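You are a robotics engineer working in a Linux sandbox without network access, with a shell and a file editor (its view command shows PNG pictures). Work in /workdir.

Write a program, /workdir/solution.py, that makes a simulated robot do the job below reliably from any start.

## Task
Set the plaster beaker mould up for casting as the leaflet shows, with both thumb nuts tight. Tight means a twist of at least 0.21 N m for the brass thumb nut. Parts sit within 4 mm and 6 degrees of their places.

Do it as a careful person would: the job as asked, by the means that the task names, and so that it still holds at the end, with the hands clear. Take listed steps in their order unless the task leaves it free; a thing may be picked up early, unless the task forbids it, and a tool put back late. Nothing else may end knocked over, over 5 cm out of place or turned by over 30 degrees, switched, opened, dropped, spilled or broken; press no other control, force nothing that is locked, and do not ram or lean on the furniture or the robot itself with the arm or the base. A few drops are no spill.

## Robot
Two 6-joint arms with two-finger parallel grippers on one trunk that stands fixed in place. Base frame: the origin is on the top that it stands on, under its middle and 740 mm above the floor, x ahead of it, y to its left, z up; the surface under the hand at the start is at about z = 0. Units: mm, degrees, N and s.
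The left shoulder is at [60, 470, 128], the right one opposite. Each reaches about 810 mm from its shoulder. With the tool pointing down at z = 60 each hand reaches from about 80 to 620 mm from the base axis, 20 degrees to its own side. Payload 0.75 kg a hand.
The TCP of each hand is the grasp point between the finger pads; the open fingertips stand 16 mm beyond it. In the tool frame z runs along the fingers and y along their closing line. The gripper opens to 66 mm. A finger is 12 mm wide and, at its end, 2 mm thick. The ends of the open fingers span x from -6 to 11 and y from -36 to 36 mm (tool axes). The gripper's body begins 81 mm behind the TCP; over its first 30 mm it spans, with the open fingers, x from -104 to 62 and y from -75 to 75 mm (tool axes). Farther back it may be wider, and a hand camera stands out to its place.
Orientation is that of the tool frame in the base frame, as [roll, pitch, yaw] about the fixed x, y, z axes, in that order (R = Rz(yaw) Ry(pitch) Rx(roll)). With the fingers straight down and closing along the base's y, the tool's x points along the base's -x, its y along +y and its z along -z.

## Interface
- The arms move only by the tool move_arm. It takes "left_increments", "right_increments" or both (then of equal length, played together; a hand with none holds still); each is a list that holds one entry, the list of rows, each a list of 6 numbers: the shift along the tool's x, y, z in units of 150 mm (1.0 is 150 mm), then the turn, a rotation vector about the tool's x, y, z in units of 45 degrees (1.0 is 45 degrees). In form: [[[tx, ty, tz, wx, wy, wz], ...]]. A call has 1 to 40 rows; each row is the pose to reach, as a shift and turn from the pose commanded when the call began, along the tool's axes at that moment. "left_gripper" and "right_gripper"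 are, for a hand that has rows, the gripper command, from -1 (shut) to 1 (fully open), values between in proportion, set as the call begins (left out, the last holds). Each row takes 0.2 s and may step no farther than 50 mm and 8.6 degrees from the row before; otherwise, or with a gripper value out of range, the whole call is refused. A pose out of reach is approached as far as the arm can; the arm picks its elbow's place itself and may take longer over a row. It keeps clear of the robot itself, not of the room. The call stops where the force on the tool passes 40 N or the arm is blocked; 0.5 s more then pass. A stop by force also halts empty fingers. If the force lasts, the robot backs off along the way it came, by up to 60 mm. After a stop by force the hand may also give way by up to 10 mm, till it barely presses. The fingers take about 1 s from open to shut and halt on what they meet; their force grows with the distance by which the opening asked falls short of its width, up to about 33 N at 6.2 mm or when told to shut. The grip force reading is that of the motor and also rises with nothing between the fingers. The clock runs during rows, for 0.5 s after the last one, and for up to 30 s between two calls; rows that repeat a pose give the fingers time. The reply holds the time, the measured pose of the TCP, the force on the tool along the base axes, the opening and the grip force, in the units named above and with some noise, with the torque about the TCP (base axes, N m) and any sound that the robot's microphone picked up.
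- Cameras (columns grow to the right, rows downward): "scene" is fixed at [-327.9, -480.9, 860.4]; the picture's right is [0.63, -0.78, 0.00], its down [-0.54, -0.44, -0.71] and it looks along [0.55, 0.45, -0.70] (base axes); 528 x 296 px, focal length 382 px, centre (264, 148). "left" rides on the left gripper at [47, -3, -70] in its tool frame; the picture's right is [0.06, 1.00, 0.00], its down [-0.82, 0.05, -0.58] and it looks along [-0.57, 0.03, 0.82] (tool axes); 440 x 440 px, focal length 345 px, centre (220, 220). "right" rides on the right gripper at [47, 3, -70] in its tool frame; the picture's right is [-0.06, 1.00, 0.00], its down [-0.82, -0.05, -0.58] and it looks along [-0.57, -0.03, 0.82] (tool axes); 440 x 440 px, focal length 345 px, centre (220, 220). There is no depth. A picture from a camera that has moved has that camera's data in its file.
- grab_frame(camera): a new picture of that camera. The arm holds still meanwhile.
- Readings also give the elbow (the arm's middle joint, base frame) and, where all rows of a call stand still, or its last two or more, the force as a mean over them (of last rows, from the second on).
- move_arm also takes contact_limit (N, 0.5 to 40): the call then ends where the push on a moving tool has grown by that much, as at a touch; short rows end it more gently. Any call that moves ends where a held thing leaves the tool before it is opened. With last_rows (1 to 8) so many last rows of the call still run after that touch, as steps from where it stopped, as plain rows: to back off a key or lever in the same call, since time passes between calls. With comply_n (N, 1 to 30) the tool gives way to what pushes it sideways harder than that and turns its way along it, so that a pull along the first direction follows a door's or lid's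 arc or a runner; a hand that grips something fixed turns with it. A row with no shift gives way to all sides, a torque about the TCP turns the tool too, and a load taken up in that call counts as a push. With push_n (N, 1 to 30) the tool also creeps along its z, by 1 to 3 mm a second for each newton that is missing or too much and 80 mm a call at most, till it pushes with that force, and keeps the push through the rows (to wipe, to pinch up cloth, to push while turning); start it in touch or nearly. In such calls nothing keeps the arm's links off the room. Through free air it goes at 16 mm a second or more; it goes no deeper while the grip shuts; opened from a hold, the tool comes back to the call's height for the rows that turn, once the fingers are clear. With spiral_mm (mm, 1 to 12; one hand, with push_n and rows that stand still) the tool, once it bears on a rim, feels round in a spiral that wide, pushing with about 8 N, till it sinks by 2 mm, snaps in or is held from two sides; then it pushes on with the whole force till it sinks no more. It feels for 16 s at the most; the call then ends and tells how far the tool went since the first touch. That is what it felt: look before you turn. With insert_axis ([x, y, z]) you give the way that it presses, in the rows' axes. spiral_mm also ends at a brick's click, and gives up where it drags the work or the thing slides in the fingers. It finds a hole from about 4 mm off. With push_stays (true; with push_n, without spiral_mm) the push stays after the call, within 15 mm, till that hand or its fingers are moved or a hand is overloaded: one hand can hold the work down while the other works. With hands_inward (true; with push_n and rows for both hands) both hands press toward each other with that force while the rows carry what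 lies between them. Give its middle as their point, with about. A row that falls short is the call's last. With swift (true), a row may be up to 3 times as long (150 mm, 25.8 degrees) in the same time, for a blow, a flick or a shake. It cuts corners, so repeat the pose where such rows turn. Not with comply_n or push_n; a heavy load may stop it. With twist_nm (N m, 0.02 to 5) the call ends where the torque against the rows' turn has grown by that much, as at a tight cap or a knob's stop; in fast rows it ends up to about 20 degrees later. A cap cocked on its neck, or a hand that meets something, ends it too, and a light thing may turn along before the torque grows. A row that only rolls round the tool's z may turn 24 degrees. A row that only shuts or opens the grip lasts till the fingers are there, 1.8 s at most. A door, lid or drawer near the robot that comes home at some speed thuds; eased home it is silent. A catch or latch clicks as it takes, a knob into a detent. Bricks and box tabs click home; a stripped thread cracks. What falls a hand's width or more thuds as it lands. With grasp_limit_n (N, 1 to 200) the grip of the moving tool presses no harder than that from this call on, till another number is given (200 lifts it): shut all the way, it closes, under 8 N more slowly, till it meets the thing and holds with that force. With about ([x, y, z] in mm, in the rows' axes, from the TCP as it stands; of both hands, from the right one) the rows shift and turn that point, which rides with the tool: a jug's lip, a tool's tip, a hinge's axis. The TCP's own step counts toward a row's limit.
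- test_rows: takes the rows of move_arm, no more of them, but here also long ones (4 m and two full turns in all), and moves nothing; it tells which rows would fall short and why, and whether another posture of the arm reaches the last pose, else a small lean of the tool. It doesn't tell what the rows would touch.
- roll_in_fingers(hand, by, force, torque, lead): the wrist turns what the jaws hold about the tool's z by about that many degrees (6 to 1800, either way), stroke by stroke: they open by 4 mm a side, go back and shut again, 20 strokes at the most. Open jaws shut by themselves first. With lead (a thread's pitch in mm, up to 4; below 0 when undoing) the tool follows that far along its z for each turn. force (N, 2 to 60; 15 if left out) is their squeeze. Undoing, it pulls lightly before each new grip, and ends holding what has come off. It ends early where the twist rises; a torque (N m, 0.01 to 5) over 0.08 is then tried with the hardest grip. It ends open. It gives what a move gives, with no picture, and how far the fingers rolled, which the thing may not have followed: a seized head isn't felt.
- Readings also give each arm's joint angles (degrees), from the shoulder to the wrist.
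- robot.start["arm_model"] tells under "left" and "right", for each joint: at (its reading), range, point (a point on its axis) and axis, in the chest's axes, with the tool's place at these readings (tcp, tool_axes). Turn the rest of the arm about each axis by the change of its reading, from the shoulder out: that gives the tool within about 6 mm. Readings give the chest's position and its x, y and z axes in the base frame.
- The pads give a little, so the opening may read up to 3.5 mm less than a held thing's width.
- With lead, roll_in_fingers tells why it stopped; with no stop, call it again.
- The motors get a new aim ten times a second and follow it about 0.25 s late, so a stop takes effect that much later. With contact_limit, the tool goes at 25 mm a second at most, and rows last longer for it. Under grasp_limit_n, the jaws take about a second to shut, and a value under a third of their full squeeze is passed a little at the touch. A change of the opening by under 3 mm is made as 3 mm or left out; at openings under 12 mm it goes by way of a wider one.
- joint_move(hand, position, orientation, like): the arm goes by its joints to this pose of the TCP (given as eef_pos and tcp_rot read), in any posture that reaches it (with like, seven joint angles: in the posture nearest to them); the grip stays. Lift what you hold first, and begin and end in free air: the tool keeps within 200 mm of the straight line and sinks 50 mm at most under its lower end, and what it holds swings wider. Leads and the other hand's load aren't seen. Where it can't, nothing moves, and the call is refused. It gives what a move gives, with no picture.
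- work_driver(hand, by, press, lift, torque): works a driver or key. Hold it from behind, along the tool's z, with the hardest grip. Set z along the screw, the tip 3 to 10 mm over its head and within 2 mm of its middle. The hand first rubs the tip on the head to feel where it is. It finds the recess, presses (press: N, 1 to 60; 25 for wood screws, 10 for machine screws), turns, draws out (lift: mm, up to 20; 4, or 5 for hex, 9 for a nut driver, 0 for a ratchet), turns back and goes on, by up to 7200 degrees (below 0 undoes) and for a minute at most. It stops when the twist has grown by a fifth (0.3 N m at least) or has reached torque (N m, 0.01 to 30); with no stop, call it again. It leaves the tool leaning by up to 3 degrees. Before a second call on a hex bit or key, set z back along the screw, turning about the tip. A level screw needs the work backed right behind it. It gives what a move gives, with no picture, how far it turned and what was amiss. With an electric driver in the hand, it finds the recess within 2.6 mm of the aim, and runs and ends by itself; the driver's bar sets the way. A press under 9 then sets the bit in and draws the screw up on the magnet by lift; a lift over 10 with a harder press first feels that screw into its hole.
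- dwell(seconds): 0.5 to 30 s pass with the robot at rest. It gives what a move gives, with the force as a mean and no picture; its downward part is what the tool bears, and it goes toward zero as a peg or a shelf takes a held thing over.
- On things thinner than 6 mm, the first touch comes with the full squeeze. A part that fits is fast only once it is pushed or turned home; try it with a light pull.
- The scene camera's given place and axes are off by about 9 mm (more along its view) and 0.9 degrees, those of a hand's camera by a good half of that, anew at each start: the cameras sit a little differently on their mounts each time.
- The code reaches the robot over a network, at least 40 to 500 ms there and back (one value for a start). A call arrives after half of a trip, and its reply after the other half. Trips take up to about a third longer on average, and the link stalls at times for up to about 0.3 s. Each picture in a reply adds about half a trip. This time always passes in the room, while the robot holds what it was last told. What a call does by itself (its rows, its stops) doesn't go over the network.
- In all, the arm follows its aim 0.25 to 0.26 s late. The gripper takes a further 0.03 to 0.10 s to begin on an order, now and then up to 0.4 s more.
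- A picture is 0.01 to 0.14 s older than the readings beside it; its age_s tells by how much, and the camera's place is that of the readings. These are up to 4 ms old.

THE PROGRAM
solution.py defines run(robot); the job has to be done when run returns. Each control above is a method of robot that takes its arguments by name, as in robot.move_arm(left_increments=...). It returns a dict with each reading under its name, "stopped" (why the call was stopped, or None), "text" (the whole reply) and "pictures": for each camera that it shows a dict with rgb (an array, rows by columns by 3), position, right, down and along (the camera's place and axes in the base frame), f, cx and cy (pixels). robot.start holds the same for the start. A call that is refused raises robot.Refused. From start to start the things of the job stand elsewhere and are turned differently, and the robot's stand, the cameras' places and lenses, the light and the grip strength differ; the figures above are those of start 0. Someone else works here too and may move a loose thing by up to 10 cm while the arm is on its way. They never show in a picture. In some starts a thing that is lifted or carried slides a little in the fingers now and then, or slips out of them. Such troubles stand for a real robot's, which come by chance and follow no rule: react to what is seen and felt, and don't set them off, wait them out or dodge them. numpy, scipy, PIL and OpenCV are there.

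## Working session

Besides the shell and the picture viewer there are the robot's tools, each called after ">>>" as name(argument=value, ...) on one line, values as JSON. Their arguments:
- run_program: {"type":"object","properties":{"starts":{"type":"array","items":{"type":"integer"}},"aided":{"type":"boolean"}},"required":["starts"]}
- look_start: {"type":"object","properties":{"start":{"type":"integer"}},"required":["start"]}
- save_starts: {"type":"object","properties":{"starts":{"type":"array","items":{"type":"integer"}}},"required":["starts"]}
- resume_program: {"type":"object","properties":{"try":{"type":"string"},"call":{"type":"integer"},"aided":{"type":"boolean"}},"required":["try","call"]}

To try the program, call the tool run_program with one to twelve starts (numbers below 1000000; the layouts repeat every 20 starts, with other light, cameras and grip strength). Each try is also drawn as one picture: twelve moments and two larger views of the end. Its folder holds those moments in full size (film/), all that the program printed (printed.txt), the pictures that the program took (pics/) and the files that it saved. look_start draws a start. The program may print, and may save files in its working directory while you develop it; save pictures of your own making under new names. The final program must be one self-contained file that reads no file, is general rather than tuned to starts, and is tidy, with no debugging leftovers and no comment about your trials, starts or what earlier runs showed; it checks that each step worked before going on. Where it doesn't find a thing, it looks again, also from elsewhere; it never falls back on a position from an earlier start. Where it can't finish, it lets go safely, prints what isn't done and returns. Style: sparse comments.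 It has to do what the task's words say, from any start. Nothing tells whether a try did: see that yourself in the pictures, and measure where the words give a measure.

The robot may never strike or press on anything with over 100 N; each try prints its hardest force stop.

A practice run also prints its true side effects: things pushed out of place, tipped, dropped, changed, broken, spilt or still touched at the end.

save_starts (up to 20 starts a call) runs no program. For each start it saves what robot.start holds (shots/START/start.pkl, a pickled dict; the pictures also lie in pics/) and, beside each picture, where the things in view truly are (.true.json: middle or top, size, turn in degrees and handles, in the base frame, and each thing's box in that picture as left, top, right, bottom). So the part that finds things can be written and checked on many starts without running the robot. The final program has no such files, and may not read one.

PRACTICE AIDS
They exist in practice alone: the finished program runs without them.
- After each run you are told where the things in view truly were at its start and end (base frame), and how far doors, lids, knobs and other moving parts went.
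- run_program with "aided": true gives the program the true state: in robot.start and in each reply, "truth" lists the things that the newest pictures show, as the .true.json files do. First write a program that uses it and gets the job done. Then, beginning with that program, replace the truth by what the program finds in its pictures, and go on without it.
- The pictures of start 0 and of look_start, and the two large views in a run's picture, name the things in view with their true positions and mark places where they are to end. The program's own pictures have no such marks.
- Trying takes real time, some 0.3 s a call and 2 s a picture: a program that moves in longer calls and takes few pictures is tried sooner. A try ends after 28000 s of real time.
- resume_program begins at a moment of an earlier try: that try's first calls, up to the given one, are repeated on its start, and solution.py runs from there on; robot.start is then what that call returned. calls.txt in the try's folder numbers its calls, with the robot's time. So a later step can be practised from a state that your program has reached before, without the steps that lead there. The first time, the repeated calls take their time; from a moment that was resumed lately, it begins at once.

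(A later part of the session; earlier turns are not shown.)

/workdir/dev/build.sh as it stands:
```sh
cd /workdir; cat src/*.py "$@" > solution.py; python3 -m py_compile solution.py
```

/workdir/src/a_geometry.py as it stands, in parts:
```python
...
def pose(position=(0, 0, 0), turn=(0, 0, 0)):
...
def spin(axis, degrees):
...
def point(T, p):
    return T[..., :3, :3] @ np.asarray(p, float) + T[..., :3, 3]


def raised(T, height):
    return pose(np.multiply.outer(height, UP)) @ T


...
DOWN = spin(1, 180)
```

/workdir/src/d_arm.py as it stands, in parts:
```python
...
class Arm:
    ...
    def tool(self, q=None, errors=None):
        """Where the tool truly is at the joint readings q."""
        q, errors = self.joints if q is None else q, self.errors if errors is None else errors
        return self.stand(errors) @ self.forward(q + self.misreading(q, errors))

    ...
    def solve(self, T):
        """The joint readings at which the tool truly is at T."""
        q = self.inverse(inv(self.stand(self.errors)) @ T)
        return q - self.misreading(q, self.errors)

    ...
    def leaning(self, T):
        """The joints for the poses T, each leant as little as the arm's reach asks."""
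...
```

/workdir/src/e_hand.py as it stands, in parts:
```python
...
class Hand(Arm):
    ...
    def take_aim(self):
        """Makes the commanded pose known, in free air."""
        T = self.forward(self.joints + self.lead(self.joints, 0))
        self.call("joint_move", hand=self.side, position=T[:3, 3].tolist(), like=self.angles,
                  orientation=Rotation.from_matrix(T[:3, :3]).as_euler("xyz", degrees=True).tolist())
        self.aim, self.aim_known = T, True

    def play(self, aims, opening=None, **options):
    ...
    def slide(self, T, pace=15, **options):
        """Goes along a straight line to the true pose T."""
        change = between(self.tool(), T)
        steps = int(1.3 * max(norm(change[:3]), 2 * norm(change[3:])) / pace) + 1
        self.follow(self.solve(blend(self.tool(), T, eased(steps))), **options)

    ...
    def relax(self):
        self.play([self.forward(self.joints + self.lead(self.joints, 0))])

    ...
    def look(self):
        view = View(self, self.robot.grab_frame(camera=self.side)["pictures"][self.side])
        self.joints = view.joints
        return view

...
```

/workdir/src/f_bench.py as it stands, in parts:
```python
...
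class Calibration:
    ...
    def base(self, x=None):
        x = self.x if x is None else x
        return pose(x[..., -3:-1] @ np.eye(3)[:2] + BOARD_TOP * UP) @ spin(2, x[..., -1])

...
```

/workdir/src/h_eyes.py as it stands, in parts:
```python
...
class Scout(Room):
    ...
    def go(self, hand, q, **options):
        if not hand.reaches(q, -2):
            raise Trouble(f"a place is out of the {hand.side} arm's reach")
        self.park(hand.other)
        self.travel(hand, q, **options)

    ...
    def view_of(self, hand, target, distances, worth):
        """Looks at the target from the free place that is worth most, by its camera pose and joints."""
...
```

View /workdir/v/a.png

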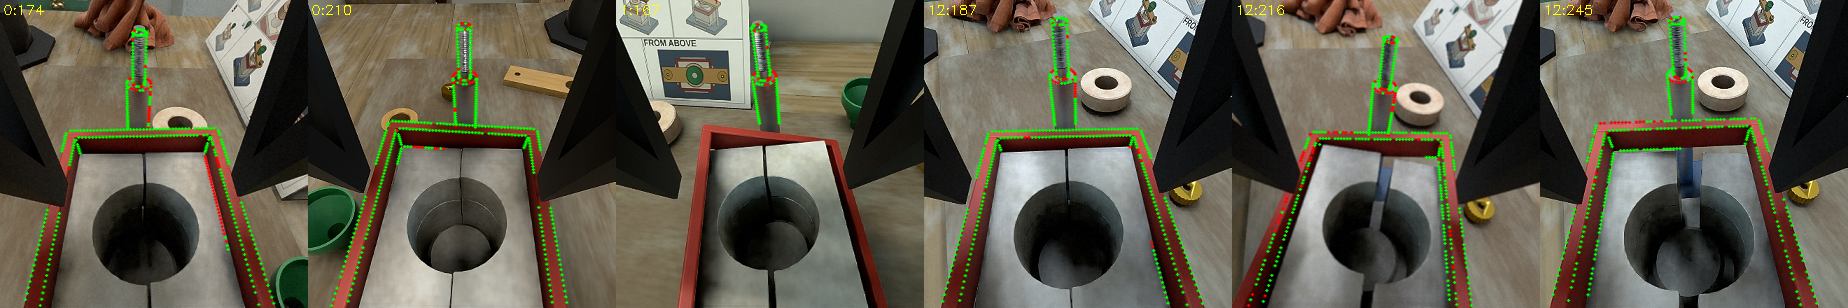

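```bash
cd /workdir && cat > /tmp/t.py <<'E'
def test(J):
    hoop=[p for p in J.parts if p.name=='hoop'][0];h=J.hands[1];c=J.base.pose@pose((*hoop.local[:2,3],0))
    G=min((c@spin(2,a)@DOWN for a in(0,180)),key=lambda T:abs(h.solve(T)[5]-h.joints[5]));h.take_aim()
    def at(y,z):T=G.copy();T[:3,3]=point(c,(0,y,z+16));return T
    def tr():print([(t['centre'],t['tilt']) for t in h.robot.grab_frame(camera='scene').get('truth',[]) if 'hoop' in t['name']])
    tr()
    for y,z0,z1 in((43,134,123),(-43,134,118),(43,128,118)):
        J.go(h,h.leaning(at(y,160)),opening=0);h.slide(at(y,z0),8);o=[]
        for i in range(12):
            h.play([raised(h.aim,-2)]);z=h.tool()[2,3]-28;o.append('%.1f/%.0f'%(z,h.force[2]))
            if z<z1 or h.force[2]>20:break
        print(*o);tr();h.relax();h.slide(at(y,150))
    J.go(h,h.leaning(at(0,180)),opening=66);h.look()
    for r in(-45,45):J.view_of(J.hands[0],point(c,(0,0,100)),(200,230),lambda C,q:-abs(q[:,5]-r)/50-C[:,2,3]/30)
E
python3 dev/resume.py 019_start0 174 /tmp/t.py
```

```text
(no output)
```

>>> resume_program(try="019_start0", call=174, aided=true)

```text
start 0: the program ran to its end; ended at 379 s after 49 calls; force stops 0; side effects: none; picture: runs/020_start0/film.png
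truly, at the start (base frame, mm): mould clamp base middle [325.0, 25.0, 101.0], turned -90.0 degrees; plaster foot block middle [410.0, 315.0, 29.0], turned -90.0 degrees; plaster mould half middle [269.0, 316.0, 50.0], turned -22.0 degrees; plaster mould half middle [133.0, 261.0, 45.0], turned -57.0 degrees; mould hoop middle [389.0, -351.0, 20.0], turned 28.0 degrees; plaster pouring collar middle [382.0, 199.0, 28.0], turned -144.0 degrees; wooden clamp bar middle [167.0, -244.0, 18.0], turned -21.0 degrees; slip funnel middle [443.0, -2.0, 39.0], turned -104.0 degrees; brass thumb nut middle [272.0, -133.0, 21.0], turned -13.0 degrees; brass thumb nut middle [354.0, -227.0, 21.0], turned -152.0 degrees; mould board middle [325.0, 25.0, 6.0], turned -90.0 degrees; wooden funnel ring middle [415.0, -150.0, 24.0], turned -90.0 degrees; mould leaflet middle [591.0, 320.0, 133.0], turned -90.0 degrees
truly, at the end (base frame, mm): mould clamp base middle [325.0, 25.0, 101.0], turned -90.0 degrees; plaster foot block middle [326.0, 25.0, 51.0], turned -90.0 degrees; plaster mould half middle [349.0, 26.0, 91.0], turned -91.0 degrees; plaster mould half middle [305.0, 26.0, 91.0], turned 89.0 degrees; mould hoop middle [326.0, 26.0, 125.0], turned 89.0 degrees; plaster pouring collar middle [382.0, 199.0, 28.0], turned -144.0 degrees; wooden clamp bar middle [167.0, -244.0, 18.0], turned -21.0 degrees; slip funnel middle [443.0, -2.0, 39.0], turned -104.0 degrees; brass thumb nut middle [272.0, -133.0, 21.0], turned -13.0 degrees; brass thumb nut middle [354.0, -227.0, 21.0], turned -152.0 degrees; mould board middle [325.0, 25.0, 6.0], turned -90.0 degrees; mould leaflet middle [591.0, 320.0, 133.0], turned -90.0 degrees; wooden funnel ring middle [415.0, -150.0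, 24.0], turned -90.0 degrees; orange t-shirt middle [309.0, 571.0, 35.0], its own corners (two of the hem, then the upper outer ends) [[229.0, 576.0, 2.0], [306.0, 595.0, 2.0], [326.0, 471.0, 1.0], [249.0, 643.0, 3.0]], the middle of its top edge [402.0, 519.0, 2.0], 18% lying open
[([327.0, 26.0, 133.0], 2)]
123.9/1 119.3/11
[([327.0, 25.0, 133.0], 2)]
133.1/3 131.6/5 128.8/7 125.9/8 123.8/8 119.8/9 118.4/2 118.5/4 118.2/14 118.0/14 118.0/16 117.9/16
[([325.0, 26.0, 127.0], 10)]
119.4/12 119.3/14 119.3/16 119.3/15 119.3/18 119.4/19 119.4/19 119.3/21
[([326.0, 26.0, 125.0], 8)]
```

```bash
cd /workdir; ls; ls src dev runs; wc -l src/*.py
```

```text
__pycache__
dev
pics
runs
shots
solution.py
src
start0
v
dev:
base0.py
base1.py
build.sh
cal.py
ed.py
find.py
fit0.py
lead.py
lib.py
log.py
mont.py
plan.py
rec.py
resume.py
show.py
stiff.py
t_noise.py
t_survey.py
tail.py

runs:
003_start0
004_start0
005_start0
006_start0
006_start3
007_start0
007_start1
007_start2
008_start0
009_start0
009_start1
009_start2
010_start4
011_start4
012_start10
012_start11
012_start3
012_start5
012_start6
012_start7
012_start8
012_start9
013_start1
013_start12
013_start13
014_start13
015_start1
015_start12
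015_start13
016_start1
016_start12
016_start13
017_start12
018_start12
019_start0
019_start1
019_start12
020_start0

src:
a_geometry.py
b_shapes.py
c_vision.py
d_arm.py
e_hand.py
f_bench.py
g_plan.py
h_eyes.py
i_job.py
   82 src/a_geometry.py
  176 src/b_shapes.py
  218 src/c_vision.py
   99 src/d_arm.py
  159 src/e_hand.py
  131 src/f_bench.py
  188 src/g_plan.py
  171 src/h_eyes.py
  180 src/i_job.py
 1404 total
```

```bash
cd /workdir; cat src/a_*.py src/b_*.py src/c_*.py
```

```text
"""Sets the plaster beaker mould up in the leaflet's order. Units: mm, degrees, N, N m."""
from copy import copy
from functools import cached_property
from itertools import product

import cv2
import numpy as np
from numpy.linalg import inv, norm
from scipy.spatial.transform import Rotation

UP = np.array([0.0, 0.0, 1.0])


class Trouble(Exception):
    """A step did not work."""


# ---------------------------------------------------------------- poses

def pose(position=(0, 0, 0), turn=(0, 0, 0)):
    position, turn = np.broadcast_arrays(np.array(position, float), np.radians(turn))
    T = np.zeros(position.shape[:-1] + (4, 4))
    T[..., :3, :3] = Rotation.from_rotvec(turn.reshape(-1, 3).copy()).as_matrix().reshape(turn.shape + (3,))
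    T[..., :3, 3] = position
    T[..., 3, 3] = 1
    return T


def spin(axis, degrees):
    a = np.radians(degrees)
    i, j = (axis + 1) % 3, (axis + 2) % 3
    T = np.zeros(np.shape(a) + (4, 4))
    T[..., axis, axis] = T[..., 3, 3] = 1
    T[..., i, i] = T[..., j, j] = np.cos(a)
    T[..., j, i], T[..., i, j] = np.sin(a), -np.sin(a)
    return T


def nudge(x):
    x = np.asarray(x, float)
    return pose(x[..., :3], x[..., 3:])


def between(A, B):
    """The shift and turn that take pose A to pose B, in A's axes."""
    D = inv(A) @ B
    turn = Rotation.from_matrix(D[..., :3, :3].reshape(-1, 3, 3)).as_rotvec(degrees=True)
    return np.concatenate([D[..., :3, 3], turn.reshape(D.shape[:-2] + (3,))], -1)


def apply(T, points):
    return np.asarray(points) @ np.swapaxes(T[..., :3, :3], -1, -2) + T[..., None, :3, 3]


def point(T, p):
    return T[..., :3, :3] @ np.asarray(p, float) + T[..., :3, 3]


def raised(T, height):
    return pose(np.multiply.outer(height, UP)) @ T


def unit(v):
    return v / (norm(v, axis=-1, keepdims=True) + 1e-9)


def heading(T):
    return np.degrees(np.arctan2(T[..., 1, 0], T[..., 0, 0]))


def tilt(T):
    return np.degrees(np.arccos(np.clip(T[..., 2, 2], -1, 1)))


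def camera_pose(picture):
    axes = np.array([picture["right"], picture["down"], picture["along"]]).T
    return pose(picture["position"], Rotation.from_matrix(axes).as_rotvec(degrees=True))


DOWN = spin(1, 180)


# ---------------------------------------------------------------- shapes

class Box:
    def __init__(self, x, y, z):
        self.lo, self.hi = np.array([sorted(s) if np.ndim(s) else (-s, s) for s in (x, y, z)], float).T

    def distance(self, p):
        d = np.maximum(self.lo - p, p - self.hi)
        return norm(np.maximum(d, 0), axis=-1) + np.minimum(d.max(-1), 0)

    def crossing(self, p, ray, inset):
        a, b = (self.lo + inset - p) / (ray + 1e-12), (self.hi - inset - p) / (ray + 1e-12)
        return np.minimum(a, b).max(-1), np.maximum(a, b).min(-1)

    def edges(self):
        corners = np.array(list(product(*zip(self.lo, self.hi))))
        return [line(corners[i], corners[i | bit]) for i in range(8) for bit in (1, 2, 4) if not i & bit]

    def outline(self, eye):
        return []


class Round:
    """An upright cylinder, or a cone if the radius at the top is given."""

    def __init__(self, radius, z, x=0.0, top=None):
        self.r0, self.r1 = radius, radius if top is None else top
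        self.z0, self.z1 = z
        self.x = x
        wide = max(self.r0, self.r1)
        self.lo, self.hi = np.array([x - wide, -wide, self.z0]), np.array([x + wide, wide, self.z1])

    def radius(self, z):
        return self.r0 + (self.r1 - self.r0) * (z - self.z0) / (self.z1 - self.z0)

    def distance(self, p):
        z = p[..., 2]
        a = np.hypot(p[..., 0] - self.x, p[..., 1]) - self.radius(np.clip(z, self.z0, self.z1))
        b = np.maximum(self.z0 - z, z - self.z1)
        return np.hypot(np.maximum(a, 0), np.maximum(b, 0)) + np.minimum(np.maximum(a, b), 0)

    def crossing(self, p, ray, inset):
        o, d = p[:, :2] - (self.x, 0), ray[:, :2]
        dd = (d * d).sum(1) + 1e-12
        middle = -(o * d).sum(1) / dd
        half = np.sqrt(np.maximum(middle ** 2 - ((o * o).sum(1) - (min(self.r0, self.r1) - inset) ** 2) / dd, 0))
        a, b = (np.array([[self.z0 + inset], [self.z1 - inset]]) - p[:, 2]) / (ray[:, 2] + 1e-12)
        return np.maximum(middle - half, np.minimum(a, b)), np.minimum(middle + half, np.maximum(a, b))

    def edges(self):
        return [circle(self.r0, self.z0, self.x), circle(self.r1, self.z1, self.x)]

    def outline(self, eye):
        c = self.radius(eye[2]) / (np.hypot(eye[0] - self.x, eye[1]) + 1e-9)
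        if abs(c) >= 1:
            return []
        sides = np.arctan2(eye[1], eye[0] - self.x) + np.arccos(c) * np.array([-1, 1])
        return [line(*[(self.x + r * np.cos(a), r * np.sin(a), z) for r, z in ((self.r0, self.z0), (self.r1, self.z1))])
                for a in sides]


def line(a, b, spacing=2.0):
    """Edge samples, as rows of position and direction."""
    a, b = np.array(a, float), np.array(b, float)
    n = int(np.clip(norm(b - a) / spacing, 2, 80))
    along = np.arange(1, n)[:, None] / n
    return np.hstack([a + along * (b - a), np.tile(unit(b - a), (n - 1, 1))])


def circle(radius, z, x=0.0):
    a = np.linspace(0, 2 * np.pi, int(max(24, 3.2 * radius)), endpoint=False) + 0.05
    return np.c_[x + radius * np.cos(a), radius * np.sin(a), z + 0 * a, -np.sin(a), np.cos(a), 0 * a]


class Shape:
    """Solids less holes. Its colour shows at the points inner, and not at the points around."""

    around = np.zeros((0, 3))

    def __init__(self, colour, solids, holes=(), lines=()):
        self.colour, self.solids, self.holes = colour, solids, holes
        self.lo, self.hi = np.min([s.lo for s in solids], 0), np.max([s.hi for s in solids], 0)
        self.middle, self.size = (self.lo + self.hi) / 2, norm(self.hi - self.lo)
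        creases = np.vstack([e for s in [*solids, *holes] for e in s.edges()] + list(lines))
        _, first = np.unique(creases[:, :3].round(1), axis=0, return_index=True)
        creases = creases[np.sort(first)]
        self.creases = creases[abs(self.distance(creases[:, :3])) < 0.05]

    @cached_property
    def inner(self):
        p = np.random.default_rng(0).uniform(self.lo, self.hi, (12000, 3))
        return self.spread(p[self.distance(p) < -1], 48)

    @cached_property
    def outer(self):
        return self.spread(self.creases[:, :3], 90)

    def spread(self, p, count):
        gap, chosen = norm(p - self.middle, axis=1) + 1e3, []
        for _ in range(count):
            chosen.append(p[gap.argmax()])
            gap = np.minimum(gap, norm(p - chosen[-1], axis=1))
        return np.array(chosen)

    def distance(self, p):
        d = np.min([s.distance(p) for s in self.solids], 0)
        for hole in self.holes:
            d = np.maximum(d, hole.r0 - np.hypot(p[..., 0] - hole.x, p[..., 1]) if isinstance(hole, Round)
                           else (hole.hi[:2] - abs(p[..., :2])).min(-1))
        return d

    def hides(self, p, eye, inset=0.3):
        ray, length = unit(eye - p), norm(eye - p, axis=1)
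        gaps = [hole.crossing(p, ray, -inset) for hole in self.holes]
        hidden = np.zeros(len(p), bool)
        for solid in self.solids:
            a, b = solid.crossing(p, ray, inset)
            a, b = np.maximum(a, 0), np.minimum(b, length)
            hit = b > a
            for c, d in gaps:
                hit &= (c > a + 1e-6) | (d < b - 1e-6)
            hidden |= hit
        return hidden

    def edges(self, eye):
        edges = np.vstack([self.creases] + [e for s in self.solids for e in s.outline(eye)])
        return edges[~self.hides(edges[:, :3], eye)]


BOARD_TOP, STUD_X, STUD_TOP = 12.0, 88.0, 178.0
SIDES = (-1, 1)

PLATE = Shape("blue", [Box(109.9, 69.9, (0, 19.9))]
              + [Box(39.5, (46.1 * s, 51 * s), (22, 27.6)) for s in SIDES]
              + [Box((56.2 * s, 61.2 * s), 29.5, (22, 27.6)) for s in SIDES])
BASE = Shape("blue", PLATE.solids + [Round(7.9, (22, 145), STUD_X * s) for s in SIDES]
             + [Round(3.9, (145, STUD_TOP - 0.8), STUD_X * s) for s in SIDES])
BASE.inner = PLATE.inner
FOOT = Shape("white", [Box(54, 44.1, (0, 20)), Round(25, (20, 33.3), top=22)])
HALF = Shape("white", [Box(54, (0.3, 44), (0, 48)), Box(49, (0.3, 39), (48, 75))],
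             [Round(26, (0, 75))], [line((26 * s, 0.3, 0), (26 * s, 0.3, 75)) for s in SIDES])
HOOP = Shape("red", [Box(56, 46, (0, 18))], [Box(50.2, 40.2, (0, 18))])
COLLAR = Shape("pink", [Round(24, (0, 10)), Round(35, (10, 32))], [Round(16, (0, 32))])
BAR = Shape("wood", [Box(105, 22, (0, 12))],
            [Round(12.3, (0, 12))] + [Round(4.7, (0, 12), STUD_X * s) for s in SIDES])
NUT = Shape("brass", [Round(9, (0, 6)), Round(14.6, (6, 17))], [Round(4, (0, 17))])
RING = Shape("wood", [Round(24, (0, 24))], [Round(13.3, (0, 24))])
FUNNEL = Shape("green", [Round(11, (0, 20)), Round(15.5, (20, 24)), Round(15.5, (24, 42), top=28), Round(28, (42, 54))],
               lines=[circle(26, 54)])
LEAFLET = Shape("white", [Box((0, 3), 210, (0, 297))])
LEAFLET.inner, LEAFLET.around = (
    np.vstack([line((x, -y, z), (x, y, z), 16)] + [line((0, y * s, 20), (0, y * s, 200), 16) for s in SIDES])[:, :3]
    for x, y, z in ((0, 203, 16), (-14, 220, 3)))
TRUNK = Shape(None, [Round(70, (0, 900))])
COLUMN = Shape(None, [Round(75, (0, 170))])


class Thing:
    """A shape at a pose. It rides with a frame: the bench, the base or a tool."""

    def __init__(self, shape, where, frame=pose):
        self.shape = shape
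        self.put(where, frame)

    def put(self, where, frame=pose):
        self.frame, self.local = frame, inv(frame()) @ where

    @property
    def pose(self):
        return self.frame() @ self.local

    @property
    def middle(self):
        return point(self.pose, self.shape.middle)


# ---------------------------------------------------------------- pictures

DIRECTIONS, PIXEL_DOUBT = 8, 1.5
GROUND = np.array([130.0, 116.0, 94.0], np.float32)
FINGER_TIP, WIDEST = 16.0, 66.0
# Outline of the finger on the +y side with the grip shut, in the tool frame.
FINGER_LINES = [((-2.3, 0.2, 16), (-16.7, 4.2, -24)), ((-2.3, 0.2, 16), (7.8, 0.2, 16)), ((7.8, 2, 16), (13, 13.2, -10))]


class Fingers:
    """The fingers' outline as the hand's own camera sees it."""

    colour = None

    def __init__(self, width):
        one = np.vstack([line(a, b, 1.0) for a, b in FINGER_LINES]) + (0, width / 2, 0, 0, 0, 0)
        self.lines = np.vstack([one, one * (1, -1, 1, 1, -1, 1)])

    def edges(self, eye):
        return self.lines


def step(value, start, end):
    return np.clip((value - start) / (end - start), 0, 1)


class View:
    def __init__(self, arm, picture):
        self.arm, self.width = arm, arm.width
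        self.joints = arm.inverse(camera_pose(picture) @ inv(arm.given_mount))
        self.rgb = np.asarray(picture["rgb"], np.float32)
        self.focal, self.centre = picture["f"], np.array([picture["cx"], picture["cy"]]) - 0.5
        self.last = np.array(self.rgb.shape[1::-1]) - 1

    @property
    def camera(self):
        return self.arm.camera(self.joints)

    def pixels(self, p):
        return p[..., :2] / np.maximum(p[..., 2:], 1) * self.focal + self.centre

    def index(self, pixels):
        u = np.clip(pixels + 0.5, 0, self.last).astype(np.intp)
        return u[..., 1], u[..., 0]

    @cached_property
    def frame(self):
        return np.pad(np.ones(self.last[::-1] - 5, bool), 3)

    @cached_property
    def free(self):
        """Pixels that the fingers don't cover."""
        covered = np.zeros(self.frame.shape, np.uint8)
        corners = np.vstack([np.reshape(FINGER_LINES, (-1, 3)), [(-22, 4, -42), (-22, 24, -42), (25, 21, -40)]])
        for side in SIDES:
            p = apply(inv(self.arm.mount()), (corners + (0, self.width / 2, 0)) * (1, side, 1))
            cv2.fillConvexPoly(covered, cv2.convexHull(self.pixels(p).round().astype(np.int32)), 1)
        return self.frame & (cv2.dilate(covered, np.ones((11, 11))) == 0)

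    @cached_property
    def chamfer(self):
        """For each direction, the distance to the nearest edge that runs that way."""
        level = cv2.GaussianBlur(np.log(self.rgb + 20), (0, 0), 0.9)
        gx, gy = cv2.Sobel(level, -1, 1, 0) / 8, cv2.Sobel(level, -1, 0, 1) / 8
        best = (gx * gx + gy * gy).argmax(2)[..., None]
        gx, gy = np.take_along_axis(gx, best, 2)[..., 0], np.take_along_axis(gy, best, 2)[..., 0]
        edge = (cv2.Canny(np.int16(gx * 2000), np.int16(gy * 2000), 50, 110, L2gradient=True) > 0) & self.free
        way = np.arctan2(gx, -gy) / np.pi * DIRECTIONS
        maps = []
        for k in range(DIRECTIONS):
            alike = abs((way - k + DIRECTIONS / 2) % DIRECTIONS - DIRECTIONS / 2) < 1
            maps.append(cv2.distanceTransform(np.uint8(~(edge & alike)), cv2.DIST_L2, 3))
        return np.uint8(np.minimum(maps, 60) * 4)

    @cached_property
    def colours(self):
        """For each material, how much each pixel looks like it."""
        r, g, b = np.moveaxis(np.log(cv2.GaussianBlur(self.rgb, (0, 0), 1) * self.arm.balance + 6), 2, 0)
        red, blue, light = r - g, b - g, g - np.log(GROUND[1])
        return {
            "blue": step(blue - red, 0.15, 0.35) * step(blue, 0.03, 0.15),
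            "white": step(abs(red + 0.04), 0.12, 0.08) * step(abs(blue + 0.08), 0.2, 0.12) * step(light, -1.2, 0.45),
            "pink": step(abs(red - 0.15), 0.11, 0.07) * step(red + 0.55 * blue, -0.01, 0.02) * step(light, -0.6, 0.45),
            "wood": step(abs(red - 0.26), 0.115, 0.08) * step(abs(blue + 0.52), 0.28, 0.2),
            "brass": step(abs(red - 0.2), 0.35, 0.22) * step(blue - 0.5 * light, -0.62, -0.82),
            "red": step(red, 0.4, 0.6) * step(red + blue, 0.3, 0.48),
            "green": step(red, -0.2, -0.4) * step(blue, -0.1, -0.25),
        }

    def likeness(self, shape, T):
        if shape.colour is None:
            return 0.0
        at = self.index(self.pixels(apply(T, shape.inner)))
        return np.where(self.free[at], self.colours[shape.colour][at], 0.6).mean(-1)

    def visible(self, shape, T, screens=(), most=260):
        """Edge samples of a shape at pose T that show; screens may hide them. All poses are in the camera's frame."""
        edges = shape.edges(inv(T)[:3, 3])
        p = apply(T, edges[:, :3])
        shown = (self.frame if isinstance(shape, Fingers) else self.free)[self.index(self.pixels(p))] & (p[:, 2] > 20)
        for other, where in screens:
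            back = inv(where)
            shown[shown] = ~other.hides(apply(back, p[shown]), back[:3, 3], -0.7)
        edges = edges[shown]
        return edges[np.linspace(0, len(edges) - 1, min(most, len(edges))).astype(int)]

    def closeness(self, edges, T, blur):
        """How near the picture's edges lie to the samples (0 to 1), for many poses T."""
        R = np.swapaxes(T[:, :3, :3], 1, 2).astype(np.float32)
        p, d = np.float32(edges[:, :3]) @ R + np.float32(T[:, None, :3, 3]), np.float32(edges[:, 3:]) @ R
        way = np.arctan2(d[..., 1] * p[..., 2] - p[..., 1] * d[..., 2], d[..., 0] * p[..., 2] - p[..., 0] * d[..., 2])
        at = self.index(self.pixels(p))
        gap = self.chamfer[(np.rint(way * (DIRECTIONS / np.pi)).astype(np.intp) % DIRECTIONS, *at)]
        worth = 1 / (1 + (np.arange(256, dtype=np.float32) / 4 / blur) ** 2)
        return np.where(self.free[at], worth[gap], 0.3).mean(1)

    def match(self, edges, T, reach):
        """For each sample, the picture's edge across it: place, normal and weight."""
        u = self.pixels(apply(T, edges[:, :3]))
        along = unit(self.pixels(apply(T, edges[:, :3] + 0.5 * edges[:, 3:])) - u)
        across = along[:, ::-1] * (-1, 1)
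        s = np.arange(-reach - 1, reach + 1.1, 0.5)
        grid = u[:, None, None] + s[:, None, None] * across[:, None, None] \
            + np.arange(-2, 3)[:, None] * along[:, None, None]
        grid = np.float32(grid).reshape(len(u), -1, 2)
        strip = cv2.remap(self.rgb, grid, None, cv2.INTER_CUBIC, borderMode=cv2.BORDER_REPLICATE)
        strip = strip.reshape(len(u), len(s), 5, 3).mean(2)
        slope = norm(strip[:, 2:] - strip[:, :-2], axis=2) / (strip.mean((1, 2))[:, None] + 30)
        a, b, c, s = slope[:, :-2], slope[:, 1:-1], slope[:, 2:], s[2:-2]
        merit = ((b >= c) & (b > a)) * 0.6 * np.tanh(b / 0.6) * np.exp(-1.2 * (s / reach) ** 2)
        at = np.arange(len(u)), merit.argmax(1)
        found = s[at[1]] + 0.5 * np.clip(0.5 * (a - c)[at] / ((a - 2 * b + c)[at] - 1e-9), -0.5, 0.5)
        return u + found[:, None] * across, across, step(merit[at], 0.025, 0.1)


class Sighting:
    """A shape's edges matched in one view."""

    def __init__(self, view, shape, T, reach, screens=()):
        self.view, self.reach = view, reach
        edges = view.visible(shape, T, screens)
        self.points, self.count = edges[:, :3], len(edges)
        self.place, self.across, self.weight = \
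            view.match(edges, T, reach) if len(edges) else (np.zeros((0, 2)), np.zeros((0, 2)), np.zeros(0))

    def misses(self, T):
        p = apply(T, self.points)
        scale = np.maximum(1, 170 / np.maximum(p[:, 2], 20))
        return ((self.view.pixels(p) - self.place) * self.across).sum(1), p, scale

    def support(self, T):
        miss, _, scale = self.misses(T)
        return float((self.weight * (abs(miss) < scale)).sum())

    def equations(self, T):
        """Normal equations for a nudge of T."""
        miss, p, scale = self.misses(T)
        slope = np.c_[self.across, -(self.across * p[:, :2]).sum(1) / p[:, 2]] * (self.view.focal / p[:, 2:])
        slope = slope @ T[:3, :3]
        J = np.hstack([slope, np.radians(np.cross(self.points, slope))])
        w = self.weight / (1 + (miss / np.maximum(0.45 * self.reach, 0.8 * scale)) ** 2) ** 2 / scale ** 2
        return J.T @ (J * w[:, None]), J.T @ (w * miss)


class Fit:
    """The pose, near a guess with the given covariance, at which a shape's edges lie best on those in the views.

    Screens are things that may hide it.
    """

    def __init__(self, shape, views, guess, doubt, screens=()):
        self.shape, self.guess, self.x = shape, guess, np.zeros(6)
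        self.doubt = np.diag(np.square(doubt, dtype=float)) if np.ndim(doubt) == 1 else doubt
        self.views = [(view, back, [(s.shape, back @ s.pose) for s in screens])
                      for view, back in ((view, inv(view.camera)) for view in views)]

    @property
    def pose(self):
        return self.guess @ nudge(self.x)

    @property
    def quality(self):
        alike = np.mean([view.likeness(self.shape, back @ self.pose) for view, back, _ in self.views])
        return self.support * min(1, 0.4 + alike)

    def samples(self, most):
        return [view.visible(self.shape, back @ self.pose, screens, most) for view, back, screens in self.views]

    def explore(self, rounds=7, tries=240, seed=0):
        random = np.random.default_rng(seed)
        cover, stiffness = self.doubt, inv(self.doubt)
        for k, blur in enumerate(np.geomspace(7, 1.5, rounds)):
            if k % 4 == 0:
                samples = self.samples(110)
            x = np.vstack([self.x, random.multivariate_normal(self.x, cover, tries, method="cholesky")])
            poses, merit = self.guess @ nudge(x), -0.004 * (x @ stiffness * x).sum(1)
            for (view, back, _), edges in zip(self.views, samples):
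                if len(edges):
                    merit += (view.closeness(edges, back @ poses, blur) + 0.5 * view.likeness(self.shape, back @ poses)) \
                        * len(edges) / sum(map(len, samples))
            elite = x[np.argsort(-merit)[:tries // 12]]
            self.x, self.merit, cover = elite[0], merit.max(), 0.8 * np.cov(elite.T) + 0.08 * cover
        return self

    def adjust(self, reaches=(4, 3, 2, 2)):
        stiffness = PIXEL_DOUBT ** 2 * inv(self.doubt)
        for reach in reaches:
            seen = [(Sighting(view, self.shape, back @ self.pose, reach, screens), back)
                    for view, back, screens in self.views]
            for _ in range(3):
                H, g = map(sum, zip(*[sighting.equations(back @ self.pose) for sighting, back in seen]))
                self.x = self.x - np.linalg.solve(H + stiffness, g + stiffness @ self.x)
        self.certainty = H / PIXEL_DOUBT ** 2
        self.count = sum(sighting.count for sighting, _ in seen)
        self.support = sum(sighting.support(back @ self.pose) for sighting, back in seen) / (self.count + 5)
        return self
```

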